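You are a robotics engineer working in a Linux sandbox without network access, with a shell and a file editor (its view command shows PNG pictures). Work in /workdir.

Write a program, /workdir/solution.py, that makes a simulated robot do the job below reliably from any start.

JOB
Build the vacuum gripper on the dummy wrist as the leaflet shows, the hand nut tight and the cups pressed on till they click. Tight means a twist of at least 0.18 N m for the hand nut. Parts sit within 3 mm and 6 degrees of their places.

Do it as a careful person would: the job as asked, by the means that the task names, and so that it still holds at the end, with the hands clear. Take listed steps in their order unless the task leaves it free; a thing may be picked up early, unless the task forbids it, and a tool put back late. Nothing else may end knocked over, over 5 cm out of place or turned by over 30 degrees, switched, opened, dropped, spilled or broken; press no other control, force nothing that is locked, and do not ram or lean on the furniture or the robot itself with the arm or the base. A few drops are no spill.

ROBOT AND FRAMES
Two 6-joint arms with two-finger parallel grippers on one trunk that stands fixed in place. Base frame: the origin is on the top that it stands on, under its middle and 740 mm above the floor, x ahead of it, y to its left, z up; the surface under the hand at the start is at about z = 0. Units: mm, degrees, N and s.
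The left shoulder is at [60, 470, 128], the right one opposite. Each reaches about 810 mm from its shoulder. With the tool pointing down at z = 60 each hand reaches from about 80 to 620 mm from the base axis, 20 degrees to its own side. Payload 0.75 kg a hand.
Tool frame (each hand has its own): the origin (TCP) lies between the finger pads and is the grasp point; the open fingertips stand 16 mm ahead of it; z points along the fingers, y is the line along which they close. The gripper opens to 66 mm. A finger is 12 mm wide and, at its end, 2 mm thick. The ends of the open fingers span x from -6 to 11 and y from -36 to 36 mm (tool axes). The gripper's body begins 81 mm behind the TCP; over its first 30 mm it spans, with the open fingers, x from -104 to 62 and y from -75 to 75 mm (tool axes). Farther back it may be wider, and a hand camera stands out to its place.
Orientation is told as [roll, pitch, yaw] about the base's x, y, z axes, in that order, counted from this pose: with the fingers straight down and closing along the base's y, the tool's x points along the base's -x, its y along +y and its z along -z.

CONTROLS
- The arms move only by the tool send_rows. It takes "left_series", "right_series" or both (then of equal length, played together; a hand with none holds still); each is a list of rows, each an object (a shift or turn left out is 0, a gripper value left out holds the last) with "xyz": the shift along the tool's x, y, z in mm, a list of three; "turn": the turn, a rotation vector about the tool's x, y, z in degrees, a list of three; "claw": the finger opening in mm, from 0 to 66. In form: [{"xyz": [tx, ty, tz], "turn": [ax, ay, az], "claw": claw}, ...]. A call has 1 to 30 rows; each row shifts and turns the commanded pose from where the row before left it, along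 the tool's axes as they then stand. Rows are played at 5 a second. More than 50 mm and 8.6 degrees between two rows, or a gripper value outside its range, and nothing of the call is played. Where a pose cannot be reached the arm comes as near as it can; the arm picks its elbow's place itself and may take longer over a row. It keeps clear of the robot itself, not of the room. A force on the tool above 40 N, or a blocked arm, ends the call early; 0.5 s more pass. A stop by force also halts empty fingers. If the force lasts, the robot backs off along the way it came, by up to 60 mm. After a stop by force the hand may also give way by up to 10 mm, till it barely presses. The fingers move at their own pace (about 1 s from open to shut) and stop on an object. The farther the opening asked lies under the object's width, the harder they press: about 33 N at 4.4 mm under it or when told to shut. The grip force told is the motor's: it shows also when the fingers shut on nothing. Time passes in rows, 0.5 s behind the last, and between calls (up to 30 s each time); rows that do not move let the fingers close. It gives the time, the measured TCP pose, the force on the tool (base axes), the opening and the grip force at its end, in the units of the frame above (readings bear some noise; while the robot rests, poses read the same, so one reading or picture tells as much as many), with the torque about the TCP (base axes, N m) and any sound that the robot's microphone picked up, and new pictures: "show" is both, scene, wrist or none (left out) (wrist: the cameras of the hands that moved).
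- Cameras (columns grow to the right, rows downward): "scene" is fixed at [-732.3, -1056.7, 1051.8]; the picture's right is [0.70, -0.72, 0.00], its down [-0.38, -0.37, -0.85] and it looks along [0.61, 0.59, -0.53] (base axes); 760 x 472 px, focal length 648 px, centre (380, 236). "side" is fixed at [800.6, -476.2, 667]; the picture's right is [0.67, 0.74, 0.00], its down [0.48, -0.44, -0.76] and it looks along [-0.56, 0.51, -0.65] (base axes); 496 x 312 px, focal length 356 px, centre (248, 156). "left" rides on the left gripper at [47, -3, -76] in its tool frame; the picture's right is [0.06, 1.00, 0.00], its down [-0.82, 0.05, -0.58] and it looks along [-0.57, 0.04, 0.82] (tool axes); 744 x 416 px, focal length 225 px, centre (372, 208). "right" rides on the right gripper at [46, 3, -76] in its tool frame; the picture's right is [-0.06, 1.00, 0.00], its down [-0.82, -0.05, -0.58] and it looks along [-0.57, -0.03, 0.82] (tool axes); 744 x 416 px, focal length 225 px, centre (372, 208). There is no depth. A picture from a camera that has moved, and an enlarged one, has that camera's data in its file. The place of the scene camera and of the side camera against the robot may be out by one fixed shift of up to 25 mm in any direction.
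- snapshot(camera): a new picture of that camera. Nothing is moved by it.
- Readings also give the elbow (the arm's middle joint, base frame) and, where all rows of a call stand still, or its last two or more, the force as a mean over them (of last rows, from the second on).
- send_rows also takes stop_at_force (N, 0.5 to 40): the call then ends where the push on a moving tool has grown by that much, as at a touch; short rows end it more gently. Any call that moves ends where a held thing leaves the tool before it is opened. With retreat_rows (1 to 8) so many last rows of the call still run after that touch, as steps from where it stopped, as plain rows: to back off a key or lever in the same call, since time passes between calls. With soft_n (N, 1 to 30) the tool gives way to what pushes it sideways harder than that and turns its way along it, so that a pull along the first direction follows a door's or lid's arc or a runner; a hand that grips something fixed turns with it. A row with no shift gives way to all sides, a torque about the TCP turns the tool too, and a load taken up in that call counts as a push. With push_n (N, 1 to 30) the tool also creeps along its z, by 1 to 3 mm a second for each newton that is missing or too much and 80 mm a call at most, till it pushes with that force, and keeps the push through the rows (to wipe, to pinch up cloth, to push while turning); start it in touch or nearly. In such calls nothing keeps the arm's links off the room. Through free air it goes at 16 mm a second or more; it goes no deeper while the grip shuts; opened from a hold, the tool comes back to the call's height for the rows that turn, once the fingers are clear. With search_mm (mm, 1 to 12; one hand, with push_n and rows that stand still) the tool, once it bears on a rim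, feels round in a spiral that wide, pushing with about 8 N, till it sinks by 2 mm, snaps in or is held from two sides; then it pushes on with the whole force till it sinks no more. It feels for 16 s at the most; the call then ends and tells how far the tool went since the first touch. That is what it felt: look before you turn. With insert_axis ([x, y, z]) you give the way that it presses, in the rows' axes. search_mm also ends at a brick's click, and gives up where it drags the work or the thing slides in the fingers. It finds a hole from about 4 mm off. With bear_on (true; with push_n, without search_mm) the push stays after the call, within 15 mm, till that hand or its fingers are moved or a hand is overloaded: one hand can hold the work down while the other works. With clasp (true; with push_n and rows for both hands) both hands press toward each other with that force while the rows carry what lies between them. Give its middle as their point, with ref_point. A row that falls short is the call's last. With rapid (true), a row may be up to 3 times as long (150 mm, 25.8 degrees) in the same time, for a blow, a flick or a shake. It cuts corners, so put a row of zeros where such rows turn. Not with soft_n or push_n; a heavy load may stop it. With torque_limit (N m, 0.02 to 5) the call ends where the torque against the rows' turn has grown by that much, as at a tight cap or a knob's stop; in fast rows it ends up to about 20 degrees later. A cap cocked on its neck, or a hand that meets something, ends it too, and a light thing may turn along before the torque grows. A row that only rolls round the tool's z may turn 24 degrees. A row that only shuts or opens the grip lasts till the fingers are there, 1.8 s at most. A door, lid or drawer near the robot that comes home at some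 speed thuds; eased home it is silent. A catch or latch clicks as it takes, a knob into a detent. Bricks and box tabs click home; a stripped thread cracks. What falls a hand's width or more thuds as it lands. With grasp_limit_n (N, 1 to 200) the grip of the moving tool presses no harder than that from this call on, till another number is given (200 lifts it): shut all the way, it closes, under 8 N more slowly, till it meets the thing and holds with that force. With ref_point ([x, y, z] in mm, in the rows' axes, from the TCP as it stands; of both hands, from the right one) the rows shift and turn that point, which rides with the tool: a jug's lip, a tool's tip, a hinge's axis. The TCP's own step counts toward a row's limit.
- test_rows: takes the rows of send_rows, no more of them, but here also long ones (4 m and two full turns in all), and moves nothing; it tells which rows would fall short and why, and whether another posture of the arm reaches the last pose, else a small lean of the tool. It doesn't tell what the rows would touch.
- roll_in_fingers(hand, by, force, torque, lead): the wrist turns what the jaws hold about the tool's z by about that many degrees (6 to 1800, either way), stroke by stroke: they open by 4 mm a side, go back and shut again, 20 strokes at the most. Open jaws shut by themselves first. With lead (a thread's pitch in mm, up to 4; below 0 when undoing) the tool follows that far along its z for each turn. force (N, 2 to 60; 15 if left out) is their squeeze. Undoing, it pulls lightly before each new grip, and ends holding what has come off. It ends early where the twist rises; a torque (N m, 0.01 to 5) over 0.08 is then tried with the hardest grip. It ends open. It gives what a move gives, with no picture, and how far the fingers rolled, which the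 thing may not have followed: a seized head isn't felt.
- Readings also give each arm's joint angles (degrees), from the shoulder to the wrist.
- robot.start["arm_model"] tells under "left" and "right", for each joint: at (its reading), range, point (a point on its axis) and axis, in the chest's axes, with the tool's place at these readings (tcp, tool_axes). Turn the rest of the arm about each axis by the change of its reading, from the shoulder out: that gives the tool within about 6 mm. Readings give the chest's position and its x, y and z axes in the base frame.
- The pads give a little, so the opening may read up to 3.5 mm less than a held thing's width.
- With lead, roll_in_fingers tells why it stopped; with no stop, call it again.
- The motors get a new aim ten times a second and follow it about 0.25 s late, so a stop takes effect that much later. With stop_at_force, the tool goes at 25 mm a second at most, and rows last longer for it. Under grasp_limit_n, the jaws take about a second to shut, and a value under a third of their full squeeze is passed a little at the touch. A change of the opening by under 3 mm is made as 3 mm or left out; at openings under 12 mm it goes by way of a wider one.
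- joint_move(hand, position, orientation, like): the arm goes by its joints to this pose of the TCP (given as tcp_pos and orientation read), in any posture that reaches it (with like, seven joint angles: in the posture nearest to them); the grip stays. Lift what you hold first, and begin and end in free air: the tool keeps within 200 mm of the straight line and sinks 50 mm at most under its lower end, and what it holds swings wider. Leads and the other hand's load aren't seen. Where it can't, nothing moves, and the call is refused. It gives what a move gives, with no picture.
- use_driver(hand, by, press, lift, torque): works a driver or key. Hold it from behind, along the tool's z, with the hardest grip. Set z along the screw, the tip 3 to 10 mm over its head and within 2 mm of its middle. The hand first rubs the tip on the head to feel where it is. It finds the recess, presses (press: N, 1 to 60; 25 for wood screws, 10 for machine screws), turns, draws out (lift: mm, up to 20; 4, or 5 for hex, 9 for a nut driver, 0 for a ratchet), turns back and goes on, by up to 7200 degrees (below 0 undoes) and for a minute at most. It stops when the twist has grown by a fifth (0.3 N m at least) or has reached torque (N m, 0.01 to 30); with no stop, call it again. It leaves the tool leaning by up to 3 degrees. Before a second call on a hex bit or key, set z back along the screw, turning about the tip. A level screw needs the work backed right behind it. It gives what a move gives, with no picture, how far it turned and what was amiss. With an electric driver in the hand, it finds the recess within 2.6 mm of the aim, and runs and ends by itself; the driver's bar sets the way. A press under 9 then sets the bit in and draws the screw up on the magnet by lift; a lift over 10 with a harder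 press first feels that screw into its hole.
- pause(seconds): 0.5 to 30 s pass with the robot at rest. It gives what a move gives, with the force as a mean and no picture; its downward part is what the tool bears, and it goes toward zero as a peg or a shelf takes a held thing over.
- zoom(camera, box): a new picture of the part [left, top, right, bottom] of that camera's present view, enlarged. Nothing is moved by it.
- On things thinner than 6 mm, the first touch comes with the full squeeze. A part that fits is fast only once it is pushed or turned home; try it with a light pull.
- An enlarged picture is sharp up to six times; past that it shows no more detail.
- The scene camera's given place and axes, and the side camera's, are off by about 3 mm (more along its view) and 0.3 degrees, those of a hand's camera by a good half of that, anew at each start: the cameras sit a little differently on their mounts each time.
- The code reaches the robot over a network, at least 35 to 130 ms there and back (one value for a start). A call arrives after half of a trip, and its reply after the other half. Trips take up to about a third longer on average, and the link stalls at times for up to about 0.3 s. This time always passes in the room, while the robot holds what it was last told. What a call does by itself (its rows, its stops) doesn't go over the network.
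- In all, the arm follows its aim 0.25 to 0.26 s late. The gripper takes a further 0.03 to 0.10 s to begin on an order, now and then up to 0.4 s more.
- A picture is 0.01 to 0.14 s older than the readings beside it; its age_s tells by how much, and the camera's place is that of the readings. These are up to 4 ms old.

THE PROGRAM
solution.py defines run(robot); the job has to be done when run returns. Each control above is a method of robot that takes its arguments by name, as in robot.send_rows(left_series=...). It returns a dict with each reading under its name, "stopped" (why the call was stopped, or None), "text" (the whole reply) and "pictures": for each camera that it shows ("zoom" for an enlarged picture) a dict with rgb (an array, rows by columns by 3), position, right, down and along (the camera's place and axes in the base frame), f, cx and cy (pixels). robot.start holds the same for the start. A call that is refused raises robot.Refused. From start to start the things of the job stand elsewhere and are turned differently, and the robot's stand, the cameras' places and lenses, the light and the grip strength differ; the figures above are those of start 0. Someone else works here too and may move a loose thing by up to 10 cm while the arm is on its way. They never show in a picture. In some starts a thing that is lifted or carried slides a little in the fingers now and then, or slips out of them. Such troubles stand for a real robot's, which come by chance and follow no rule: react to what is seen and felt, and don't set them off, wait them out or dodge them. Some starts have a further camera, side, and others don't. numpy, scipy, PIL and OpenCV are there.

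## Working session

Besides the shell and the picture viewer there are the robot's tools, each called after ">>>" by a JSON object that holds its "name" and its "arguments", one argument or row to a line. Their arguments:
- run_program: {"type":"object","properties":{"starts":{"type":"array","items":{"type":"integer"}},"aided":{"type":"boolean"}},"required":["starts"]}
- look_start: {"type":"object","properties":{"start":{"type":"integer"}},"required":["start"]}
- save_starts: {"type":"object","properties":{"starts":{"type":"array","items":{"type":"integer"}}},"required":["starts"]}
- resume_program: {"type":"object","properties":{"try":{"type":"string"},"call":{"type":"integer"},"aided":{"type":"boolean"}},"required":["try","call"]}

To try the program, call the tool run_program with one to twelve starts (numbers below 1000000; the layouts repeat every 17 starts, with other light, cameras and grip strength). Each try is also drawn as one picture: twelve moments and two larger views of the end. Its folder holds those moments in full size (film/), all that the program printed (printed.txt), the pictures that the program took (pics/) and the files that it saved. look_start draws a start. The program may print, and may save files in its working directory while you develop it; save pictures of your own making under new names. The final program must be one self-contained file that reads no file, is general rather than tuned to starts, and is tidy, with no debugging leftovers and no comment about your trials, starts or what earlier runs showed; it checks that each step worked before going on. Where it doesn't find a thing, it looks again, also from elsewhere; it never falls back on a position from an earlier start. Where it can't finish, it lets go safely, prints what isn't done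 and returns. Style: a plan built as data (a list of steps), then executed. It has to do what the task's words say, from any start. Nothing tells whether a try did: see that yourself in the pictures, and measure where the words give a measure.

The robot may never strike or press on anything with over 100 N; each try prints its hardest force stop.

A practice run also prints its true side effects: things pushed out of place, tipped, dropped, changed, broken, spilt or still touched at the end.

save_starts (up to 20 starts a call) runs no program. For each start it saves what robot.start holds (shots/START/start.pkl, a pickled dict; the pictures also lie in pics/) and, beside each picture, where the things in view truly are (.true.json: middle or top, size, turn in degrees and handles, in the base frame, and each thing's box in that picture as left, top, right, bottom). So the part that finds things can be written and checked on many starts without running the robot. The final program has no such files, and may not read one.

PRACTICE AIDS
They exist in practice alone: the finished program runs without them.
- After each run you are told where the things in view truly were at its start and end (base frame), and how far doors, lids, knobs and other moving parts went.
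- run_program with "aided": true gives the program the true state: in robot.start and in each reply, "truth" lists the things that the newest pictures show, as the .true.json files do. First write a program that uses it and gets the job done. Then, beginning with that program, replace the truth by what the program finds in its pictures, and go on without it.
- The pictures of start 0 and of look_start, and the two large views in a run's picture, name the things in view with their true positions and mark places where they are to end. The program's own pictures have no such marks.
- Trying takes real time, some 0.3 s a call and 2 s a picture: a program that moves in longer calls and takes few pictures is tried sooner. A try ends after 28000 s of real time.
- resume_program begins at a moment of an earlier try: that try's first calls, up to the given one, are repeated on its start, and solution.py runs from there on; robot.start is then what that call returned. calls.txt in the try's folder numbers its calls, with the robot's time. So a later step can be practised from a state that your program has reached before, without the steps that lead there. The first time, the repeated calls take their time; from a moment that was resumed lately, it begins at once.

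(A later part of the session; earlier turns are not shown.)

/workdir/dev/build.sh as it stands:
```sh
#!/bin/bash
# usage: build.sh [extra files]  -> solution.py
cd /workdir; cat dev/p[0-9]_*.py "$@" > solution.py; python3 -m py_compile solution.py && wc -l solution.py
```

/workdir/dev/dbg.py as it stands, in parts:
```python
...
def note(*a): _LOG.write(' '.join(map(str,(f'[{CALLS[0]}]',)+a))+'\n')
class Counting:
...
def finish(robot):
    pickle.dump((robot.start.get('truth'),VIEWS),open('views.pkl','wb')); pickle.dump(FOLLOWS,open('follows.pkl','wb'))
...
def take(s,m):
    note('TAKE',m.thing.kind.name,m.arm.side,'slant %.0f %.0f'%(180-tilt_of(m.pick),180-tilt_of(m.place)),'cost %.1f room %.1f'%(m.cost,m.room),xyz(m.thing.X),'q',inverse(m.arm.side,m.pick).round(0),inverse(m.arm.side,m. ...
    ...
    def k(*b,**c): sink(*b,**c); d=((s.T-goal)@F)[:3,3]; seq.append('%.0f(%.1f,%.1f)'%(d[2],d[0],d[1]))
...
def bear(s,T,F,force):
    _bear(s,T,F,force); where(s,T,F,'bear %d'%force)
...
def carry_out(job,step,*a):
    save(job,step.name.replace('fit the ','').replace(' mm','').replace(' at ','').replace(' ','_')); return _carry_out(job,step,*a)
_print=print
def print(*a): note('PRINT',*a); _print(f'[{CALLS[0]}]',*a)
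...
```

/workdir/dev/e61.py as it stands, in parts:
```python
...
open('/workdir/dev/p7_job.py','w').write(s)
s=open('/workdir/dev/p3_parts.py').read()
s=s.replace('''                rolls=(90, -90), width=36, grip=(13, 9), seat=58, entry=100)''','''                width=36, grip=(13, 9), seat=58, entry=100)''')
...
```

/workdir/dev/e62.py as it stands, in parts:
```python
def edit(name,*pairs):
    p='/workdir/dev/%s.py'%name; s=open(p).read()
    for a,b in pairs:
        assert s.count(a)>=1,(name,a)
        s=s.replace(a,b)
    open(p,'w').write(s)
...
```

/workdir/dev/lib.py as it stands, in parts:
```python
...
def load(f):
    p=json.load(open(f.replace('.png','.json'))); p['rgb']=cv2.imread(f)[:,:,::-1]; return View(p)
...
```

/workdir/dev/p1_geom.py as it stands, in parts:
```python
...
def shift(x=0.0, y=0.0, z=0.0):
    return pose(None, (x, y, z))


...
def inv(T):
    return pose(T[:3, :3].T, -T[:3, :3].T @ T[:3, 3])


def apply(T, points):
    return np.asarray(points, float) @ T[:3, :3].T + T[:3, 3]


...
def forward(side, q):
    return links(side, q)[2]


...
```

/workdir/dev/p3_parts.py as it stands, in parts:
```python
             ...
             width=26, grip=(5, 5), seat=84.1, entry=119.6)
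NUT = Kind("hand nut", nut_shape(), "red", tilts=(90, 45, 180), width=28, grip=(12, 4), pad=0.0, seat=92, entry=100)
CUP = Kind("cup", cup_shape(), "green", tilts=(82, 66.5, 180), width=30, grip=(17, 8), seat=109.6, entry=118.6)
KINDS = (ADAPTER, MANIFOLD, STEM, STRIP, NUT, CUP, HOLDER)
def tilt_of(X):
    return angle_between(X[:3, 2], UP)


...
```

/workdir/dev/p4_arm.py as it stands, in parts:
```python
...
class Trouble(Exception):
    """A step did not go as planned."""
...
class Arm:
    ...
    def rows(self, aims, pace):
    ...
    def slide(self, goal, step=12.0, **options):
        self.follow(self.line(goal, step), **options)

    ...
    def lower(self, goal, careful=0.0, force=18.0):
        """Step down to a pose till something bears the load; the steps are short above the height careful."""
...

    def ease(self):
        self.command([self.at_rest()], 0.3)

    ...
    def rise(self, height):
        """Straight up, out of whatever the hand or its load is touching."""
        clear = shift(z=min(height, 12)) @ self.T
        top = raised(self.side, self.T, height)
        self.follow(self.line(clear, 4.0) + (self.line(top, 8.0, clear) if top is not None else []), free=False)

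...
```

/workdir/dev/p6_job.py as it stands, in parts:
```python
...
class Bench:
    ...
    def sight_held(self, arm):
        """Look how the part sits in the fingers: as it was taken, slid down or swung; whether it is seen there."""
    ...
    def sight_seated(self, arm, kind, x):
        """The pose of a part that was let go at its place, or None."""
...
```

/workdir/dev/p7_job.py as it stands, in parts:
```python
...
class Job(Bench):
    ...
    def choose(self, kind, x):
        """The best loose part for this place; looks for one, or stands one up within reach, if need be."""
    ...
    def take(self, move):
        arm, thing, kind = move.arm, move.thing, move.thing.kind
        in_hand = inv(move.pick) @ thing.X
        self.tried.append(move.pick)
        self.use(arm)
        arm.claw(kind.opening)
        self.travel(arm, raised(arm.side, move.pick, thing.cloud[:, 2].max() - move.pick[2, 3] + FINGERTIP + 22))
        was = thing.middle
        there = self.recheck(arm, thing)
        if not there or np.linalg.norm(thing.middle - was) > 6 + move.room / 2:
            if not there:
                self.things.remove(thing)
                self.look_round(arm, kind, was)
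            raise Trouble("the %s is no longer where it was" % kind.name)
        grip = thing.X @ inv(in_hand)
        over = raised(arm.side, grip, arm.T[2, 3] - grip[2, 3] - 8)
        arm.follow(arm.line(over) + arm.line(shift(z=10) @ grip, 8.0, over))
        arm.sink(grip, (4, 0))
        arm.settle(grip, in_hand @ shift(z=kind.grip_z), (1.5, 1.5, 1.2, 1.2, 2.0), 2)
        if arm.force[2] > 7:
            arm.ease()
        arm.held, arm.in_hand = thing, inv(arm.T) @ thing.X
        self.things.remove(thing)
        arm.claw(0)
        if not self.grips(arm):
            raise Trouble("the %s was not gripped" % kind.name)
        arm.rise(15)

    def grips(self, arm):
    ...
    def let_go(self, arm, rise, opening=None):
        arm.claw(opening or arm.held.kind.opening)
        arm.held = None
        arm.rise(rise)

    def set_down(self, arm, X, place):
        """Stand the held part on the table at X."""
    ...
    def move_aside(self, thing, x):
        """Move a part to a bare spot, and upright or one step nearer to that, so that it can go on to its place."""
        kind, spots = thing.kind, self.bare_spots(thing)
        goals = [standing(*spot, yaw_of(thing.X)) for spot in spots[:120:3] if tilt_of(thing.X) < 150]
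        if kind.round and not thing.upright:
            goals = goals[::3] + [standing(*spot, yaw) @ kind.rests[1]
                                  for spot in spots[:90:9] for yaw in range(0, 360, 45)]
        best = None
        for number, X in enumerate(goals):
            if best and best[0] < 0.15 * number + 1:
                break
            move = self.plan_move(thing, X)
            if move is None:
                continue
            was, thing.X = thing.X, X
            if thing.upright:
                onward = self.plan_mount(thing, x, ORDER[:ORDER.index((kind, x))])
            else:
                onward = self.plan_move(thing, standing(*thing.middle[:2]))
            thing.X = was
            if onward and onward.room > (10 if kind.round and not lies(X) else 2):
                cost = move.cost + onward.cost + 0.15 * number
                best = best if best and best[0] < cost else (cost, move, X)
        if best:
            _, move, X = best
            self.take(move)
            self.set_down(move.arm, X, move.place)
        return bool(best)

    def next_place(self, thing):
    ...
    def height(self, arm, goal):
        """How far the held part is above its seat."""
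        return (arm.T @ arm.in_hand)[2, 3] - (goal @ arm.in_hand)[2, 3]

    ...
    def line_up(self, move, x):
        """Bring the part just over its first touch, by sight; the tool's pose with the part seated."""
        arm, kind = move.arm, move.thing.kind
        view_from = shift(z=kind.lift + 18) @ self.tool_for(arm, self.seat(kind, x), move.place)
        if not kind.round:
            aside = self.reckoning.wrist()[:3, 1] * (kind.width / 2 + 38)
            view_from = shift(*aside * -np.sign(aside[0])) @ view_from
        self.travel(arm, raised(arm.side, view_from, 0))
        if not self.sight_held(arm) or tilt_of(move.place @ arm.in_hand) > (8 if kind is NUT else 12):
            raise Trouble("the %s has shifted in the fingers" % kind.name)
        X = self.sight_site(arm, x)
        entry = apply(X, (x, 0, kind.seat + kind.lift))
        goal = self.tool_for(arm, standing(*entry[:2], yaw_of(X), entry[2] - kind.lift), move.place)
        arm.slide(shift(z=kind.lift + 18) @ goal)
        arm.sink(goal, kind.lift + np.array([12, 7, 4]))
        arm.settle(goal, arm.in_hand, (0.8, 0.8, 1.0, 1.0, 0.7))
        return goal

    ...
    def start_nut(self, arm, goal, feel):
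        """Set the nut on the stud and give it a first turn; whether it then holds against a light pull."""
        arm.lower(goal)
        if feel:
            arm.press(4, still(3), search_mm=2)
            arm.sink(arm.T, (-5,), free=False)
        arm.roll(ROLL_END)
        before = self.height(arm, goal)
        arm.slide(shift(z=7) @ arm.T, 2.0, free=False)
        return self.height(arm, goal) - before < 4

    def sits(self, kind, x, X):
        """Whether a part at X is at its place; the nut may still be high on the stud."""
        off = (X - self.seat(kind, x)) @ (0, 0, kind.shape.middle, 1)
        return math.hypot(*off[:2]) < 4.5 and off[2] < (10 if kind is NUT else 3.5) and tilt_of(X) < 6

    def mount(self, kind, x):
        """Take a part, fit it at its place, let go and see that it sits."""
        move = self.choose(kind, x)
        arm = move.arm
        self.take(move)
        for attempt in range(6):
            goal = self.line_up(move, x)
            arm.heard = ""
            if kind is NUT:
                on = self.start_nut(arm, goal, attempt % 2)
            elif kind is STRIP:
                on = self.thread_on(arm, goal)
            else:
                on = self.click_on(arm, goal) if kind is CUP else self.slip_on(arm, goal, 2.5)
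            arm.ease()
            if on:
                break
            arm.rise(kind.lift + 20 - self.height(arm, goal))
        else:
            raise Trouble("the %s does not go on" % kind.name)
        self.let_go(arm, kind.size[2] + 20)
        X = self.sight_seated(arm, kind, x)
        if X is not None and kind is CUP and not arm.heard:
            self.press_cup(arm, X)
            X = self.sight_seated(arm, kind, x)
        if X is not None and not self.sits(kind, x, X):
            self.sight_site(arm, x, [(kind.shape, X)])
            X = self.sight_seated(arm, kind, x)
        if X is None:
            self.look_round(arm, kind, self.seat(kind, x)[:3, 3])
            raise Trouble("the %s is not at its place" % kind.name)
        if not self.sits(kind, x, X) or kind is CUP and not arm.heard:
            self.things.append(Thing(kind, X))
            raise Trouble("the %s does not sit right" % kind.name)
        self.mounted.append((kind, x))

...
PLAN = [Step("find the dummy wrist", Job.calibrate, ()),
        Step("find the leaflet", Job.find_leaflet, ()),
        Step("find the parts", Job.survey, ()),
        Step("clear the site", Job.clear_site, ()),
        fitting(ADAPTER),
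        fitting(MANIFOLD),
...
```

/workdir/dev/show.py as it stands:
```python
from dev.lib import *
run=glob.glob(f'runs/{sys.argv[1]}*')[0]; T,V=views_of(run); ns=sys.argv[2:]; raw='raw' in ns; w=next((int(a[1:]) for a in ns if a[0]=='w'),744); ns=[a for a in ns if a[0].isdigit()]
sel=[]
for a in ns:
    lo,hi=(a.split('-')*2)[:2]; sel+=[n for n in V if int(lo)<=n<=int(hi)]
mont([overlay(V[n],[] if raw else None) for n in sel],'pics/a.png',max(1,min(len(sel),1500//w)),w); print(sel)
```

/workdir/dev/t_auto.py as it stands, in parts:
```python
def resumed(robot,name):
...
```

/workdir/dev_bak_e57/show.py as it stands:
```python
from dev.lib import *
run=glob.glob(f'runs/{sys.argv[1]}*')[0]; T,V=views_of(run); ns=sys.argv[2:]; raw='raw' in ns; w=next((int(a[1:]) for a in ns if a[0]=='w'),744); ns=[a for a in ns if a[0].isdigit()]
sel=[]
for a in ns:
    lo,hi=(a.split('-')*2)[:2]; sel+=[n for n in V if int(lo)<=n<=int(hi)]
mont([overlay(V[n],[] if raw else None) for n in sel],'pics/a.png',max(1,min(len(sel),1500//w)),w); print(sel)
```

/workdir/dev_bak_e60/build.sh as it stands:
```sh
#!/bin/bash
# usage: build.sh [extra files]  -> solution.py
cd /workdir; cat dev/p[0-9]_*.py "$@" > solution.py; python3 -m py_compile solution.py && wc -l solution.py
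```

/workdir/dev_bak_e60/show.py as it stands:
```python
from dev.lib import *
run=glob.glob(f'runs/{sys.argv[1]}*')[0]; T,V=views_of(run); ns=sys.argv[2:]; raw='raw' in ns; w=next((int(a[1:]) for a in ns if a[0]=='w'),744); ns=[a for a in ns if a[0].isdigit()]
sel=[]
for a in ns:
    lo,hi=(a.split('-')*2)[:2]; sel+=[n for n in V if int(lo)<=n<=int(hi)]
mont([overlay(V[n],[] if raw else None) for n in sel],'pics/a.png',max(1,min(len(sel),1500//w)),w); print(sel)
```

```bash
cd /workdir; cat > dev/ze.py <<'EOF'
import glob,pickle,re,sys
from lib import *
np.set_printoptions(precision=2,suppress=True,linewidth=200)
d=glob.glob('/workdir/runs/'+sys.argv[1]+'*/')[0]; a,b=map(int,sys.argv[2].split('-'))
for r in pickle.load(open(d+'follows.pkl','rb')):
    if a<=r['n']<=b:
        A,B,C=[forward(r['side'],q) for q in (r['q0'],r['q'],r['path'][-1])]
        print(r['n'],r['by'],'want',(C-A)[:3,3],'got',(B-A)[:3,3],'F',r['F']); print('    q0',r['q0'],'lag0',r['q0']-r['aim0'],'\n    dq want',r['path'][-1]-r['q0'],'got',r['q']-r['q0'],'lag',r['q']-r['aim'],'sag',r['lag'])
EOF
dev/py dev/ze.py 061_start305 319-332; dev/py dev/ze.py 061_start307 315-321; dev/py dev/show.py 061_start305 318-334 w500
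```

```text
319 slide want [0.14 0.39 0.45] got [-0.46  0.5   1.26] F [-2.9 -7.2 -3.6]
    q0 [  67.52   38.84   47.18    1.64   94.63 -158.64] lag0 [ 0.15  2.04  0.4  -0.32 -0.12 -0.13] 
    dq want [ 0.11  0.04 -0.16 -0.3   0.02  0.3 ] got [ 0.16 -0.02 -0.22 -0.25  0.11  0.24] lag [ 0.09  0.37  0.93  0.03 -0.33 -0.15] sag [ 0.17 -0.06  0.04 -0.17 -0.41 -0.04]
320 sink want [ 0.61 -0.07 -6.81] got [ 0.4 -0.7 -5.2] F [4.1 8.3 1.5]
    q0 [  67.68   38.83   46.96    1.39   94.74 -158.4 ] lag0 [ 0.09  0.37  0.93  0.03 -0.33 -0.15] 
    dq want [-0.04 -0.05  1.39 -0.05 -1.31  0.07] got [-0.08  0.08  0.86  0.02 -0.63  0.21] lag [ 0.33  2.23 -0.41  0.07  0.74  0.03] sag [ 0.18 -0.06  0.01 -0.16 -0.39 -0.06]
321 sink want [ 0.22  0.67 -6.61] got [-0.5  0.2 -7.7] F [3.3 7.7 1.1]
    q0 [  67.6    38.9    47.82    1.41   94.11 -158.2 ] lag0 [ 0.33  2.23 -0.41  0.07  0.74  0.03] 
    dq want [ 0.03 -0.17  1.57 -0.07 -1.68 -0.14] got [ 0.12 -0.26  1.93 -0.17 -1.82 -0.03] lag [ 0.14  2.04  0.29 -0.1   0.16  0.3 ] sag [ 0.17 -0.06 -0.17 -0.16 -0.15 -0.01]
322 sink want [ 0.7   0.42 -1.91] got [ 0.5  0.4 -2.9] F [4.4 9.5 1.5]
    q0 [  67.72   38.65   49.75    1.24   92.29 -158.23] lag0 [ 0.14  2.04  0.29 -0.1   0.16  0.3 ] 
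    dq want [-0.09 -0.03  0.42  0.1  -0.59 -0.1 ] got [-0.04 -0.09  0.71  0.02 -0.84  0.04] lag [ 0.43  2.03  0.34 -0.42 -0.    0.34] sag [ 0.2  -0.09 -0.04 -0.19 -0.2  -0.01]
323 sink want [ 0.24  0.13 -3.98] got [ 1.2  0.1 -4.9] F [-0.2 -1.4  0.9]
    q0 [  67.68   38.56   50.46    1.26   91.45 -158.18] lag0 [ 0.43  2.03  0.34 -0.42 -0.    0.34] 
    dq want [-0.05  0.14  0.51  0.08 -0.56 -0.14] got [-0.18  0.3   0.41  0.17 -0.56 -0.09] lag [ 0.27  0.53  0.06 -0.25  0.16  0.24] sag [ 0.22 -0.11  0.06 -0.19 -0.29 -0.01]
324 sink want [-0.89  0.19 -4.  ] got [ 0.2  0.2 -0.3] F [ 0.3 -0.5 10.8]
    q0 [  67.5    38.86   50.87    1.43   90.89 -158.27] lag0 [ 0.27  0.53  0.06 -0.25  0.16  0.24] 
    dq want [ 0.13  0.03  0.71 -0.09 -0.67 -0.05] got [-0.03 -0.05  0.15  0.05 -0.22 -0.24] lag [-0.06  0.29 -0.4   0.1   0.61  0.  ] sag [ 0.22 -0.11  0.06 -0.19 -0.29 -0.01]
325 sink want [-1.1  -0.04 -8.01] got [ 0.1  0.4 -0.4] F [ 0.6  1.  15. ]
    q0 [  67.47   38.8    51.02    1.48   90.67 -158.51] lag0 [-0.06  0.29 -0.4   0.1   0.61  0.  ] 
    dq want [ 0.16  0.03  1.47 -0.14 -1.37  0.19] got [ 0.02 -0.52  1.   -0.03 -1.11 -0.01] lag [-0.04 -0.18 -0.32  0.07  0.42 -0.26] sag [ 0.22 -0.11  0.06 -0.19 -0.29 -0.01]
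327 slide want [-0.02 -0.05  7.  ] got [-0.3  0.3  0.1] F [-2.5 -6.  -0.5]
    q0 [ 67.53  38.    52.44   0.97  89.14 154.71] lag0 [-0.   -0.46  0.1  -0.4   0.   -0.29] 
    dq want [ 0.   -0.01 -1.32  0.    1.33 -0.02] got [-0.03  0.57 -1.03  0.19  0.99  0.38] lag [-0.03  0.11  1.3  -0.21 -0.63  0.1 ] sag [ 0.22 -0.11  0.06 -0.19 -0.29 -0.01]
330 rise want [-0.08 -0.3  37.99] got [ 0.6  0.7 38.7] F [-3.1 -8.8 -1.9]
    q0 [ 67.51  38.64  51.76   1.21  89.61 155.1 ] lag0 [ 0.26  1.29  0.93 -0.15 -0.58  0.07] 
    dq want [ 0.    0.64 -8.41 -0.    7.78 -0.06] got [-0.03  0.81 -8.86  0.    7.83  0.04] lag [ 0.23  0.55  0.56 -0.14 -0.24  0.28] sag [ 0.22 -0.11  0.06 -0.19 -0.29 -0.01]
332 travel want [-15.98 -28.67  40.78] got [-17.37 -27.35  39.54] F [3.4 8.2 1.4]
    q0 [ 67.42  39.54  42.71   1.11  97.48 155.04] lag0 [ 0.17  0.63  0.38 -0.24 -0.2   0.19] 
    dq want [   0.2   -16.7    20.87    0.56  -13.06 -158.34] got [   0.43  -16.53   20.83    0.52  -13.17 -157.82] lag [ 0.32  1.97  0.12 -0.38  0.05  0.71] sag [ 0.22 -0.11  0.06 -0.19 -0.29 -0.01]
315 sink want [-0.52  0.04 -4.48] got [ 0.1 -0.1 -3.5] F [0.1 1.  1.7]
    q0 [  60.06   33.3    57.68    1.16   90.7  -156.73] lag0 [-0.21  2.51 -0.26  0.34  0.27 -0.47] 
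    dq want [ 0.1   0.03  0.8  -0.12 -0.77  0.34] got [ 0.07  0.19  0.34 -0.22 -0.33  0.56] lag [-0.17  0.86 -0.62  0.16  0.68 -0.03] sag [-0.02  0.25 -0.26  0.11 -0.21 -0.2 ]
316 sink want [-0.54  0.29 -5.97] got [-0.8  1.3 -6.2] F [0.6 1.  1.4]
    q0 [  60.13   33.49   58.02    0.94   90.37 -156.18] lag0 [-0.17  0.86 -0.62  0.16  0.68 -0.03] 
    dq want [ 0.03  0.03  1.09  0.09 -1.14 -0.21] got [ 0.12  0.21  0.82  0.08 -1.06 -0.4 ] lag [-0.07  0.94 -0.59 -0.09  0.47 -0.11] sag [-0.03  0.31 -0.42  0.07 -0.06 -0.12]
317 sink want [ 0.36 -0.85 -2.75] got [-0.6 -0.9 -2.7] F [-0.2  0.7  2.1]
    q0 [  60.25   33.7    58.83    1.02   89.31 -156.57] lag0 [-0.07  0.94 -0.59 -0.09  0.47 -0.11] 
    dq want [-0.09  0.03  0.48  0.02 -0.35  0.19] got [ 0.01 -0.05  0.6  -0.   -0.34  0.3 ] lag [ 0.27  0.74 -0.29 -0.09  0.44 -0.13] sag [-0.    0.37 -0.52  0.07 -0.03 -0.19]
318 settle want [ 0.74 -0.12 -0.02] got [ 1.5 -1.  -1.3] F [-0.9 -2.3 -0.1]
    q0 [  60.26   33.66   59.44    1.02   88.97 -156.27] lag0 [ 0.27  0.74 -0.29 -0.09  0.44 -0.13] 
    dq want [ 0.    0.    0.   -0.2  -0.08 -0.  ] got [-0.22  0.06  0.14  0.04 -0.11 -0.02] lag [ 0.06  0.81 -0.15  0.46  0.39 -0.15] sag [-0.    0.37 -0.47  0.07 -0.02 -0.15]
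319 settle want [-0.54  0.81  0.  ] got [ 0.7  0.6 -0.3] F [1.5 1.4 2.3]
    q0 [  60.04   33.72   59.58    1.06   88.86 -156.3 ] lag0 [ 0.06  0.81 -0.15  0.46  0.39 -0.15] 
    dq want [ 0.    0.    0.    0.25 -0.13 -0.23] got [-0.04  0.03  0.01  0.01 -0.26 -0.04] lag [ 0.02  0.84 -0.15 -0.32  0.28  0.24] sag [-0.    0.37 -0.47  0.07 -0.04 -0.15]
320 settle want [-1.19  0.21  0.04] got [-1.5 -0.6 -2. ] F [-0.8  0.7  0.3]
    q0 [  60.     33.75   59.58    1.07   88.6  -156.34] lag0 [ 0.02  0.84 -0.15 -0.32  0.28  0.24] 
    dq want [ 0.    0.    0.    0.33  0.12 -0.23] got [ 0.01 -0.    0.4   0.25 -0.07  0.  ] lag [ 0.03  0.83  0.25 -0.16 -0.27  0.29] sag [-0.    0.37 -0.47  0.07 -0.08 -0.15]
[318, 319, 332, 334]
```

View /workdir/pics/a.png

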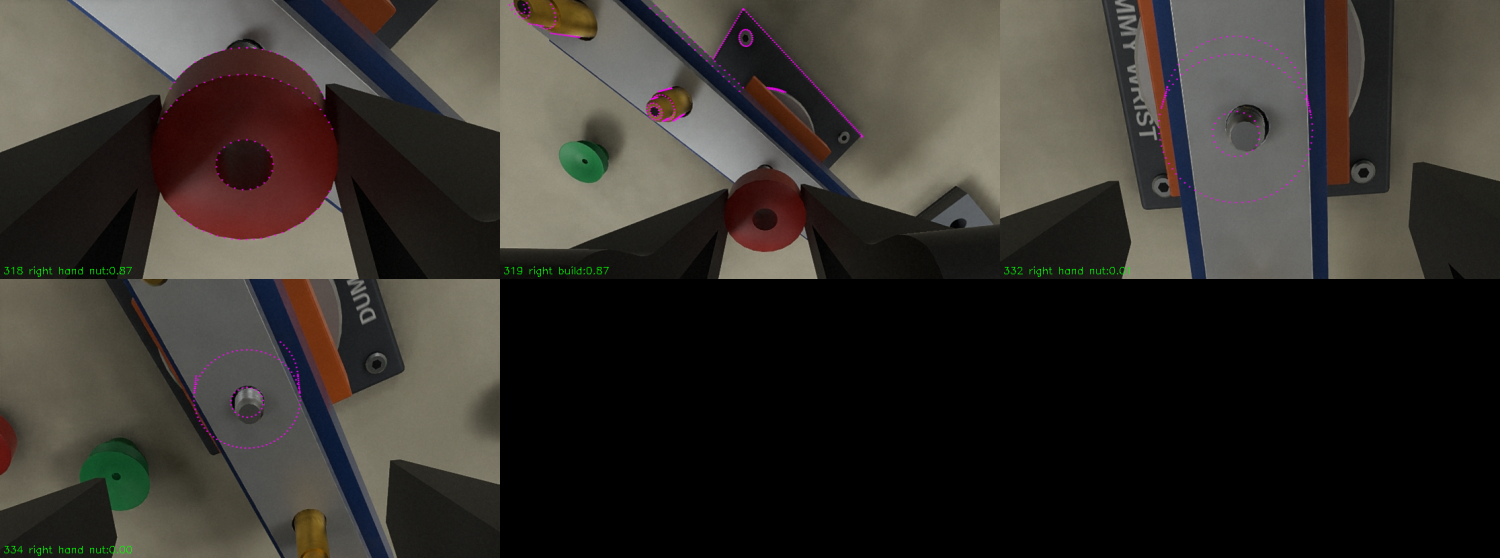

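```bash
cd /workdir; cat dev/t_auto.py; grep -h "bear 12" runs/06*/log.txt | sed 's/.*F \[/[/' | cut -c1-24 | awk '{gsub(/[\[\]]/," "); print $3}' | sort -n | awk '{a[NR]=$1} END{print NR,a[1],a[int(NR*.1)],a[int(NR/2)],a[int(NR*.9)],a[NR]}'; awk '/STATE adapter/{p=1} /STATE manifold/{p=0} p' runs/061_start304/log.txt | cut -c1-200 | grep -v " obs " | head -24; awk '/STATE hand_nut/{p=1} /STATE tighten/{p=0} p' runs/061_start302/log.txt | cut -c1-200 | grep -v " obs " | grep -v "score 0.[0-4]" | head -50
```

```text
def resumed(robot,name):
    import glob
    for p in sorted(glob.glob('/workdir/runs/04[0-9]_*/state_%s.pkl'%name))[::-1]:
        if not os.path.exists(os.path.dirname(p)+'/state_find_the_dummy_wrist.pkl'): continue
        st=pickle.load(open(p,'rb')); t={int(l.split()[0]):float(l.split()[1]) for l in open(os.path.dirname(p)+'/calls.txt') if l[0].isdigit()}
        if abs(t.get(st['n'],-9)-robot.start['time'])<0.06:
            _print(p); return restore(Counting(robot),st)
    raise KeyError(robot.start['time'])
75 13.4 14.2 15.8 16.9 18.4
[82] STATE adapter
[82] TAKE adapter left slant 1 0 cost 7.2 room 26.6 (181.7 101.4 0.7 | 1.6 tilt 1.2) q [-71.  17. 110.  -0.  52. -73.] [-68.  38.  64.   0.  77.  21.]
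[86]    fit adapter score 0.92 n 185 (194.5 102.6 -1.2 | 0.7 tilt 0.6) moved [12.8  0.9 -1.9  1.6  0.5 -0.9] sd [0.05 0.04 0.13 0.35 0.17 0.1 ]
[89]    settled in 0 off [ 0.18 -0.06 -0.37 -0.14  0.13  0.03] F [ 0.5 -0.5  1.7] lag [ 0.21  0.12  0.19 -0.31 -0.08  0.02] gap 66.0
[90] PRINT fit the adapter: the adapter was not gripped
[96]    fit adapter score 0.88 n 222 (269.3 88.5 0.5 | 174.2 tilt 1.0) moved [ -1.1   1.9   0.5   0.9  -1.2 174.2] sd [0.15 0.13 0.39 0.26 0.36 0.13]
[96] TAKE adapter left slant 1 0 cost 7.8 room 10.5 (269.3 88.5 0.5 | 174.2 tilt 1.0) q [-61.  25.  95.  -0.  60. -55.] [-68.  38.  64.   0.  77.  21.]
[99]    fit adapter score 0.90 n 185 (266.9 89.0 -0.6 | 174.1 tilt 0.4) moved [ 2.4 -0.3 -1.   0.3  0.6 -0. ] sd [0.03 0.04 0.11 0.45 0.19 0.09]
[102]    settled in 0 off [-0.15 -0.15 -0.21 -0.06  0.09 -0.23] F [ 0.4 -0.4  2. ] lag [ 0.23  0.36 -0.08 -0.23  0.1   0.39] gap 66.0
[104]    gap 49.5
[106]    fit adapter score 0.90 n 172 (190.7 -15.9 115.9 | 90.3 tilt 0.1) moved [ 0.2 -0.1  0.3  0.3  0.4 -0.2] sd [0.03 0.04 0.08 0.28 0.12 0.08]
[107]    fit build score 0.90 n 413 (257.0 -15.1 0.2 | 90.7 tilt 0.1) moved [-0.   0.5  0.2  0.   0.1 -0.1] sd [0.05 0.14 0.32 0.12 0.11 0.11]
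[113]    settled in 2 off [-0.46  0.8  57.77  0.37  0.16  0.15] F [-3.2  6.5 -2.5] lag [-0.1   0.6   0.58 -0.3  -0.13  0.17] gap 49.5
[127]    lowered 56(0.2,-0.6) 53(0.2,-0.4) 46(0.4,-0.7) 38(-0.0,-0.3) 29(0.2,0.1) 22(0.1,-0.2) 16(0.2,-0.2) 10(0.6,-0.4) 8(0.4,-0.9) 5(0.5,-0.7) 3(1.0,-0.9) 1(0.8,-1.0) -0(0.9,-0.9) -0(0.9,-1.0) F [-0
[131]    fit adapter score 0.89 n 140 (257.8 -14.8 42.3 | 90.8 tilt 0.3) moved [ 0.1 -0.2  0.3 -0.2 -0.2  0.1] sd [0.04 0.04 0.12 0.39 0.22 0.1 ]
[289] STATE hand_nut
[289] TAKE hand nut left slant 1 0 cost 0.1 room 88.7 (505.8 318.4 -0.2 | -0.1 tilt 0.8) q [-19.  30.  87.   1.  63.  -4.] [-75.  29.  88.   0.  63.   0.]
[296]    fit hand nut score 0.90 n 150 (479.1 376.7 1.6 | -0.0 tilt 0.2) moved [-1.5 -0.9  1.6 -0.  -0.2 -0. ] sd [0.11 0.08 0.51 0.39 0.39 6.  ]
[296] PRINT fit the hand nut: the hand nut is no longer where it was
[297] TAKE hand nut left slant 0 0 cost 0.0 room 90.8 (479.1 376.7 1.6 | -0.0 tilt 0.2) q [-13.  23.  98.   0.  58.   2.] [-75.  29.  88.   0.  63.  -0.]
[300]    fit hand nut score 0.91 n 147 (479.3 377.9 1.1 | 0.1 tilt 0.5) moved [ 0.2  1.2 -0.5 -0.3 -0.1  0.1] sd [0.06 0.06 0.15 0.27 0.27 6.  ]
[303]    settled in 0 off [ 0.38 -0.16 -0.61  0.06 -0.01 -0.1 ] F [ 0.4 -1.   1.3] lag [-0.18  0.31  0.19 -0.09 -0.04 -0.28] gap 42.7
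[305]    gap 26.6
[308]    fit hand nut score 0.89 n 116 (178.9 18.9 32.6 | -75.3 tilt 0.6) moved [ 0.6  0.3  0.2  0.1 -0.4 -0. ] sd [0.06 0.03 0.11 0.26 0.2  1.5 ]
[310]    settled in 0 off [ 0.73 -0.77  5.68 -0.14 -0.06  0.05] F [-0.1  0.2  1.5] lag [ 0.15  0.29  0.08 -0.13  0.06 -0.  ] gap 26.6
[314]    lowered 2(0.2,-0.3) -1(-0.1,0.2) -1(0.3,-2.5) -1(0.5,-3.1) F [-0.2  0.1 14.6] tilt 1.1
[315]    leave gap 26.6 F [-0.5  0.3 -1.6]
[318]    fit hand nut score 0.91 n 147 (180.7 17.5 -0.2 | 0.0 tilt 0.3) moved [ 0.1 -0.  -0.2 -0.  -0.3  0. ] sd [0.04 0.05 0.14 0.24 0.27 6.  ]
[318] TAKE hand nut right slant 0 0 cost 2.2 room 17.4 (180.2 17.4 -0.0 | 0.0 tilt 0.0) q [76. 36. 76.  0. 68.  1.] [  59.   23.   79.    0.   78. -155.]
[322]    fit hand nut score 0.90 n 147 (180.4 16.2 2.4 | 0.0 tilt 0.7) moved [ 0.2 -1.2  2.4  0.6 -0.3 -0. ] sd [0.08 0.07 0.15 0.26 0.29 5.99]
[326]    settled in 1 off [-0.36 -1.19 -1.24 -0.16  0.7   0.31] F [1.  0.1 1. ] lag [-0.31  0.83 -0.54 -0.06 -0.03 -0.13] gap 41.6
[328]    gap 25.5
[331]    fit hand nut score 0.87 n 100 (301.1 -76.2 117.5 | -146.3 tilt 1.1) moved [ 4.6  0.7 -0.  -0.  -1.2  0.3] sd [0.06 0.04 0.12 0.3  0.2  1.5 ]
[332]    fit build score 0.80 n 455 (301.5 -72.3 -1.4 | 90.0 tilt 0.8) moved [-0.9  1.2 -1.4  0.5  0.7  0.3] sd [0.13 0.16 0.36 0.14 0.1  0.11]
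[336]    settled in 0 off [ 0.35 -0.07 11.84  0.02  0.17  0.13] F [0.5 1.3 2.3] lag [-0.31  0.89 -0.86  0.28  0.71 -0.42] gap 25.5
[339]    lowered 7(-0.7,1.0) 6(-0.5,1.3) 6(-0.4,1.5) F [-1.1 -0.3 16.1] tilt 0.6
[340]    send_rows {} t 524.5 stopped in row 5 (right hand): the held thing left the tool [cmd=meas]
[341]    roll q6 -51 True tw -0.01 (327.6 -80.3 100.0 | -68.9 tilt 2.9) gap 0.0
[348] PRINT fit the hand nut: the hand nut has shifted in the fingers
[363]    fit hand nut score 0.90 n 158 (304.7 -69.8 97.5 | -0.3 tilt 0.8) moved [-11.9 -20.4  17.6   0.7  -0.4  -0.3] sd [1.91 1.42 0.25 0.24 0.3  5.95]
[363]    fit hand nut score 0.90 n 158 (304.6 -69.8 97.6 | -0.1 tilt 0.8) moved [-4.5 -8.4  5.5  0.7 -0.4 -0.1] sd [0.74 0.5  0.25 0.22 0.28 5.99]
[363] TAKE hand nut right slant 1 0 cost 2.3 room 13.2 (304.6 -69.8 97.6 | -0.1 tilt 0.8) q [59. 23. 78.  0. 78. -1.] [  59.   24.   79.    0.   78. -155.]
[366]    fit hand nut score 0.88 n 147 (303.4 -70.7 98.8 | 0.0 tilt 0.6) moved [-1.2 -0.8  1.3 -0.1  0.4  0.1] sd [0.06 0.07 0.16 0.28 0.35 5.99]
[369]    settled in 0 off [-0.67  0.72 -1.34  0.01  0.2  -0.14] F [-1.  -1.2  0.1] lag [ 0.18  0.44 -0.15  0.01  0.32  0.28] gap 41.6
[371]    gap 26.2
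[374]    fit hand nut score 0.87 n 99 (304.9 -71.6 117.5 | -145.9 tilt 0.3) moved [-0.3  1.5  0.2 -0.3 -0.4  0.4] sd [0.06 0.04 0.11 0.28 0.2  1.5 ]
[375]    fit build score 0.86 n 325 (303.3 -71.4 0.6 | 89.8 tilt 0.3) moved [-0.5  0.1  0.6  0.1  0.2  0.1] sd [0.17 0.21 0.5  0.17 0.11 0.14]
[381]    settled in 2 off [-0.57 -0.32  9.36 -0.22  0.08  0.21] F [-0.3 -1.2  0. ] lag [-0.15  0.45  0.35  0.32  0.26 -0.37] gap 26.2
[384]    lowered 6(-1.1,0.7) 6(-1.1,0.8) 6(-1.0,0.9) F [-1.5 -3.3 16.2] tilt 0.5
[385]    roll q6 155 False tw 0.03 (303.2 -70.2 102.6 | 87.2 tilt 1.0) gap 26.2
[390]    fit hand nut score 0.90 n 147 (303.9 -71.1 98.3 | 89.8 tilt 0.6) moved [-0.3 -0.3  6.3 -0.1  0.6  0.1] sd [0.1  0.08 0.18 0.33 0.3  3.  ]
```

```bash
cd /workdir; cat > dev/zf.py <<'EOF'
import glob,pickle,re,sys
from lib import *
np.set_printoptions(precision=1,suppress=True,linewidth=200)
name,gap=sys.argv[2],float(sys.argv[3]); rows=[]
for d in sorted(glob.glob('/workdir/runs/0*/')):
    if int(d.split('/')[-2][:3])<int(sys.argv[1]): continue
    try: V=pickle.load(open(d+'views.pkl','rb'))[1]
    except Exception: continue
    for v in V:
        fs=[f for f in v['fits'] if f[0]==name and f[1]>0.6]
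        if fs and v['gap']<gap:
            f=max(fs,key=lambda f:f[1]); H=inv(v['tool'])@v['T']@f[2]; k=[k for k in KINDS if k.name==name][0]
            p=apply(H,(0,0,k.grip_z)); rows.append((d[14:-1],v['n'],v['h'][0],p,180-tilt_of(H),v['gap']))
P=np.array([r[3] for r in rows if r[4]<10]); print(len(P),'median',np.median(P,0),'pct',np.percentile(P,[2,10,90,98],axis=0))
for r in rows:
    if r[4]<10 and abs(r[3][0]-np.median(P[:,0]))>2.2: print(r[:3],r[3],'%.0f'%r[4],r[5])
EOF
dev/py dev/zf.py 39 "hand nut" 28; dev/py dev/zf.py 44 cup 31 | head -30;  dev/py dev/zf.py 44 stem 12 | head -20
```

```text
116 median [-0.5 -0.1 10.8] pct [[-2.4 -1.   6.9]
 [-1.7 -0.6  9.2]
 [ 0.6  0.6 12. ]
 [ 1.3  1.  13.3]]
('039_start243', 78, 'r') [-2.9  1.  10.1] 1 26.3
('060_start287', 74, 'l') [ 2.1 -0.2 12.2] 0 26.7
('061_start302', 331, 'r') [-6.4 -0.4  9.8] 2 25.5
159 median [2.4 0.2 6.6] pct [[ 0.7 -0.9  2.9]
 [ 1.2 -0.7  5. ]
 [ 3.7  0.7  7.5]
 [ 4.   1.2  8.6]]
('044_start281', 481, 'r') [0.2 0.4 7.1] 0 17.8
('061_start304', 449, 'l') [-0.4  0.9  8.7] 2 21.0
171 median [2.1 0.2 6.4] pct [[ 0.7 -0.8  4.2]
 [ 1.2 -0.6  5.3]
 [ 3.   0.7  7.7]
 [ 3.6  1.1  9.7]]
```

```bash
cd /workdir; cat > dev/e63.py <<'EOF'
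def edit(name,*pairs):
    p='/workdir/dev/%s.py'%name; s=open(p).read()
    for a,b in pairs:
        assert s.count(a)==1,(name,a)
        s=s.replace(a,b)
    open(p,'w').write(s)
edit('p3_parts',('grip=(12, 4), pad=0.0,','grip=(12, 4), pad=0.8,'))
edit('p4_arm',('''    def ease(self):
''','''    def tug(self):
        """Pull lightly on the gripped part; whether it holds fast."""
        self.bear(self.T, self.in_hand, -11)
        fast = self.force[2] < -8
        self.ease()
        return fast

    def ease(self):
'''))
edit('p7_job',('''            raise Trouble("the %s was not gripped" % kind.name)
        arm.rise(15)
''','''            raise Trouble("the %s was not gripped" % kind.name)
'''),
('''            self.take(move)
            self.set_down(move.arm, X, move.place)
''','''            self.take(move)
            move.arm.rise(15)
            self.set_down(move.arm, X, move.place)
'''),
('''        if not self.sight_held(arm) or tilt_of(move.place @ arm.in_hand) > (8 if kind is NUT else 12):
''','''        seen = self.sight_held(arm)
        askew = tilt_of(move.place @ arm.in_hand)
        if not seen or askew > 12 or kind is NUT and (askew > 8 or abs(arm.in_hand[0, 3]) > 3.5):
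'''),
('''        before = self.height(arm, goal)
        arm.slide(shift(z=7) @ arm.T, 2.0, free=False)
        return self.height(arm, goal) - before < 4
''','''        return arm.tug()
'''),
('''    def mount(self, kind, x):
        """Take a part, fit it at its place, let go and see that it sits."""
        move = self.choose(kind, x)
        arm = move.arm
        self.take(move)
        for attempt in range(6):
''','''    def put_on(self, move, x):
        """Carry the gripped part to its place and fit it there."""
        arm, kind = move.arm, move.thing.kind
        arm.rise(15)
        for attempt in range(6):
'''),
('''            if on:
                break
            arm.rise(kind.lift + 20 - self.height(arm, goal))
        else:
            raise Trouble("the %s does not go on" % kind.name)
        self.let_go(arm, kind.size[2] + 20)
        X = self.sight_seated(arm, kind, x)
        if X is not None and kind is CUP and not arm.heard:
''','''            if on:
                return
            arm.rise(kind.lift + 20 - self.height(arm, goal))
        raise Trouble("the %s does not go on" % kind.name)

    def mount(self, kind, x):
        """Take a part, fit it at its place unless it is fast there already, let go and see that it sits."""
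        move = self.choose(kind, x)
        arm = move.arm
        self.take(move)
        fast = kind in (NUT, CUP) and self.sits(kind, x, move.thing.X) and arm.tug()
        if not fast:
            self.put_on(move, x)
        self.let_go(arm, kind.size[2] + 20)
        X = self.sight_seated(arm, kind, x)
        if X is not None and kind is CUP and not (fast or arm.heard):
'''),
('''        if not self.sits(kind, x, X) or kind is CUP and not arm.heard:
''','''        if not self.sits(kind, x, X) or kind is CUP and not (fast or arm.heard):
'''))
EOF
python3 dev/e63.py; sed -i "s#runs/04\[0-9\]_#runs/0[4-9][0-9]_#" dev/t_auto.py; cat > dev/t_nut2.py <<'EOF'

def run(robot):
    job=resumed(robot,'hand_nut')
    try:
        for step in PLAN:
            if 'nut' in step.name and not carry_out(job,step): break
    except Exception as e: note(traceback.format_exc()); print('EXC',repr(e))
    finish(job.robot)
    _print(''.join(l[:150]+'\n' for l in open('log.txt').read().split('\n') if 'bear' in l or 'TAKE' in l or 'lowered' in l))
EOF
dev/build.sh dev/dbg.py dev/t_auto.py dev/t_nut2.py; grep -H "STATE hand_nut" runs/{061_start30[12567],041_start267,044_start284,044_start277,039_start239}/log.txt
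```

```text
2093 solution.py
runs/061_start301/log.txt:[334] STATE hand_nut
runs/061_start302/log.txt:[289] STATE hand_nut
runs/061_start305/log.txt:[288] STATE hand_nut
runs/061_start306/log.txt:[347] STATE hand_nut
runs/061_start307/log.txt:[301] STATE hand_nut
runs/041_start267/log.txt:[344] STATE hand_nut
runs/044_start284/log.txt:[303] STATE hand_nut
runs/044_start277/log.txt:[279] STATE hand_nut
runs/039_start239/log.txt:[285] STATE hand_nut
```

>>> {"name": "resume_program", "arguments": {
  "try": "061_start305",
  "call": 288
}}

```text
start 305: the program ran to its end; ended at 586 s after 96 calls; force stops 0; side effects: none; picture: runs/062_start305/film.png
truly, at the start (base frame, mm): wrist adapter middle [37.0, 228.0, 8.0], turned 142.0 degrees; vacuum manifold middle [296.0, 213.0, 11.0], turned -175.0 degrees; cup stem middle [370.0, -247.0, 26.0], turned -175.0 degrees; cup stem middle [109.0, -210.0, 26.0], turned 32.0 degrees; cup stem middle [410.0, 113.0, 26.0], turned -102.0 degrees; cup stem middle [205.0, -133.0, 26.0], turned -133.0 degrees; clamp strip middle [259.0, 402.0, 18.0], turned -87.0 degrees; hand nut middle [80.0, 60.0, 9.0], turned 46.0 degrees; suction cup middle [338.0, 69.0, 12.0], turned -171.0 degrees; suction cup middle [157.0, 122.0, 12.0], turned 150.0 degrees; suction cup middle [208.0, -226.0, 12.0], turned 175.0 degrees; suction cup middle [58.0, -257.0, 12.0], turned -50.0 degrees; strip rest middle [259.0, 402.0, 7.0], turned -87.0 degrees; stem holder middle [305.0, -205.0, 9.0], turned -90.0 degrees
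truly, at the end (base frame, mm): wrist adapter middle [255.0, 30.0, 50.0], turned 90.0 degrees; vacuum manifold middle [255.0, 30.0, 69.0], turned 89.0 degrees; cup stem middle [255.0, -17.0, 93.0], turned -162.0 degrees; cup stem middle [256.0, 77.0, 93.0], turned 44.0 degrees; cup stem middle [257.0, 117.0, 93.0], turned -106.0 degrees; cup stem middle [254.0, -57.0, 93.0], turned -115.0 degrees; clamp strip middle [255.0, 30.0, 88.0], turned -91.0 degrees; hand nut middle [255.0, 30.0, 101.0], turned 134.0 degrees; suction cup middle [338.0, 69.0, 12.0], turned -171.0 degrees; suction cup middle [157.0, 122.0, 12.0], turned 150.0 degrees; suction cup middle [208.0, -226.0, 12.0], turned 175.0 degrees; suction cup middle [58.0, -257.0, 12.0], turned -50.0 degrees; stem holder middle [305.0, -205.0, 9.0], turned -90.0 degrees; leaflet middle [565.0, -42.0, 133.0], turned -97.0 degrees; strip rest middle [259.0, 402.0, 7.0], turned -87.0 degrees
/workdir/runs/061_start305/state_hand_nut.pkl
[288] TAKE hand nut left slant 27 28 cost 2.9 room 17.0 (81.0 57.3 -0.3 | -0.0 tilt 0.6) q [-86.   9. 126.  -7.  17.  10.] [-80.  12. 122. -15.  19.  
[302]    lowered 0(-0.8,0.6) -0(-0.4,-2.5) F [0.1 1.7 9.4] tilt 0.4
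[306] TAKE hand nut left slant 0 0 cost 2.6 room 13.6 (121.7 36.5 -0.1 | 0.4 tilt 0.0) q [-82.  25.  96.   0.  60. -52.] [ -66.   27.   73.    0.   80
[327]    lowered 10(-0.3,0.4) 7(1.0,1.2) 7(1.0,1.2) 7(1.0,1.1) F [ 0.   2.2 15.7] tilt 0.3
[329]    bear -11 off [ 0.54  0.29  0.17  0.26 -0.62 -0.27] F [ -0.3  -1.6 -19.3] lag [ 0.03  2.87  2.24 -0.59 -0.08  0.19] gap 26.2
```

>>> {"name": "resume_program", "arguments": {
  "try": "061_start307",
  "call": 301
}}

```text
start 307: the program ran to its end; ended at 574 s after 79 calls; force stops 0; side effects: none; picture: runs/063_start307/film.png
truly, at the start (base frame, mm): wrist adapter middle [164.0, 85.0, 8.0], turned 65.0 degrees; vacuum manifold middle [430.0, 340.0, 11.0], turned -25.0 degrees; cup stem middle [159.0, -8.0, 26.0], turned 66.0 degrees; cup stem middle [219.0, -317.0, 26.0], turned -50.0 degrees; cup stem middle [416.0, -287.0, 26.0], turned 116.0 degrees; cup stem middle [260.0, -348.0, 26.0], turned -58.0 degrees; clamp strip middle [260.0, 257.0, 18.0], turned -93.0 degrees; hand nut middle [319.0, -119.0, 9.0], turned 153.0 degrees; suction cup middle [253.0, -172.0, 12.0], turned 145.0 degrees; suction cup middle [446.0, 59.0, 12.0], turned 28.0 degrees; suction cup middle [395.0, -60.0, 12.0], turned 108.0 degrees; suction cup middle [414.0, -116.0, 12.0], turned 171.0 degrees; stem holder middle [355.0, -255.0, 9.0], turned -90.0 degrees; strip rest middle [260.0, 257.0, 7.0], turned -93.0 degrees; leaflet middle [619.0, -11.0, 133.0], turned -86.0 degrees
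truly, at the end (base frame, mm): wrist adapter middle [305.0, -19.0, 50.0], turned 90.0 degrees; vacuum manifold middle [305.0, -20.0, 69.0], turned -89.0 degrees; cup stem middle [304.0, 67.0, 93.0], turned 76.0 degrees; cup stem middle [306.0, -67.0, 93.0], turned -43.0 degrees; cup stem middle [306.0, -107.0, 93.0], turned 145.0 degrees; cup stem middle [305.0, 27.0, 93.0], turned -16.0 degrees; clamp strip middle [305.0, -20.0, 88.0], turned 90.0 degrees; hand nut middle [305.0, -20.0, 101.0], turned -99.0 degrees; suction cup middle [253.0, -172.0, 12.0], turned 145.0 degrees; suction cup middle [446.0, 59.0, 12.0], turned 28.0 degrees; suction cup middle [395.0, -60.0, 12.0], turned 108.0 degrees; suction cup middle [414.0, -116.0, 12.0], turned 171.0 degrees; stem holder middle [355.0, -255.0, 9.0], turned -90.0 degrees; strip rest middle [259.0, 257.0, 7.0], turned -93.0 degrees; leaflet middle [619.0, -11.0, 133.0], turned -86.0 degrees
/workdir/runs/061_start307/state_hand_nut.pkl
[301] TAKE hand nut right slant 0 0 cost 2.5 room 12.7 (200.6 -100.8 0.1 | 0.0 tilt 0.0) q [ 69.  18. 107.   0.  55. -21.] [  61.   34.   61.    0.   
[321]    lowered 8(-0.4,1.0) 7(-0.2,1.0) 7(-0.2,1.1) F [ 0.3  0.3 15.3] tilt 0.2
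[323]    bear -11 off [ 0.03 -0.1   0.08  0.02  0.2  -0.31] F [ -1.3  -2.8 -24.5] lag [-0.09  3.79  1.09 -0.32  0.18  0.16] gap 26.2
```

>>> {"name": "resume_program", "arguments": {
  "try": "061_start301",
  "call": 334
}}

```text
start 301: the program ran to its end; ended at 628 s after 94 calls; force stops 0; side effects: none; picture: runs/064_start301/film.png
truly, at the start (base frame, mm): wrist adapter middle [404.0, 80.0, 8.0], turned 115.0 degrees; vacuum manifold middle [382.0, 307.0, 11.0], turned 58.0 degrees; cup stem middle [386.0, -152.0, 26.0], turned -136.0 degrees; cup stem middle [513.0, -277.0, 26.0], turned -54.0 degrees; cup stem middle [90.0, -151.0, 26.0], turned -172.0 degrees; cup stem middle [411.0, -91.0, 26.0], turned -36.0 degrees; clamp strip middle [265.0, 315.0, 18.0], turned -90.0 degrees; hand nut middle [136.0, 193.0, 9.0], turned -120.0 degrees; suction cup middle [208.0, -68.0, 12.0], turned 176.0 degrees; suction cup middle [292.0, 80.0, 12.0], turned 138.0 degrees; suction cup middle [446.0, -278.0, 12.0], turned -32.0 degrees; suction cup middle [236.0, -357.0, 12.0], turned 70.0 degrees; leaflet middle [584.0, 1.0, 133.0], turned -86.0 degrees; strip rest middle [265.0, 315.0, 7.0], turned -90.0 degrees; stem holder middle [355.0, -255.0, 9.0], turned -90.0 degrees
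truly, at the end (base frame, mm): wrist adapter middle [305.0, -20.0, 50.0], turned 90.0 degrees; vacuum manifold middle [305.0, -20.0, 69.0], turned -90.0 degrees; cup stem middle [306.0, 27.0, 93.0], turned -111.0 degrees; cup stem middle [305.0, -107.0, 93.0], turned -75.0 degrees; cup stem middle [306.0, 67.0, 93.0], turned -134.0 degrees; cup stem middle [305.0, -67.0, 93.0], turned -16.0 degrees; clamp strip middle [306.0, -20.0, 88.0], turned -90.0 degrees; hand nut middle [305.0, -20.0, 101.0], turned -3.0 degrees; suction cup middle [208.0, -68.0, 12.0], turned 176.0 degrees; suction cup middle [202.0, 83.0, 12.0], turned 109.0 degrees; suction cup middle [446.0, -278.0, 12.0], turned -32.0 degrees; suction cup middle [236.0, -357.0, 12.0], turned 70.0 degrees; leaflet middle [584.0, 1.0, 133.0], turned -86.0 degrees; stem holder middle [355.0, -255.0, 9.0], turned -90.0 degrees; strip rest middle [266.0, 315.0, 7.0], turned -90.0 degrees
/workdir/runs/061_start301/state_hand_nut.pkl
[334] TAKE hand nut left slant 1 0 cost 3.4 room 76.5 (131.2 191.8 1.5 | -0.0 tilt 0.7) q [-76.   2. 131.   0.  48.  -1.] [ -64.   43.   46.    0.   9
[356]    lowered 9(-0.2,0.0) 7(-0.4,-0.4) 7(-0.0,-0.1) 7(0.0,-0.6) F [ 2.  -7.4  5.6] tilt 2.0
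[358]    bear -11 off [ 0.35  0.16  0.27  0.11 -0.34 -0.28] F [ -2.    4.7 -20.2] lag [-0.01  3.52  2.2  -0.25  0.09  0.19] gap 26.2
```

```bash
cd /workdir; sed -i 's/self.bear(self.T, self.in_hand, -11)/self.bear(self.T, self.in_hand, -8)/' dev/p4_arm.py; cat > dev/t_nut3.py <<'EOF'

_start_nut=Job.start_nut; TRIES=[0]
def start_nut(s,arm,goal,feel):
    TRIES[0]+=1
    if TRIES[0]>2: return _start_nut(s,arm,goal,feel)
    arm.lower(goal); r=arm.tug(); note('bear: untwisted tug',r); return False
Job.start_nut=start_nut
EOF
dev/build.sh dev/dbg.py dev/t_auto.py dev/t_nut2.py dev/t_nut3.py
```

```text
2100 solution.py
```

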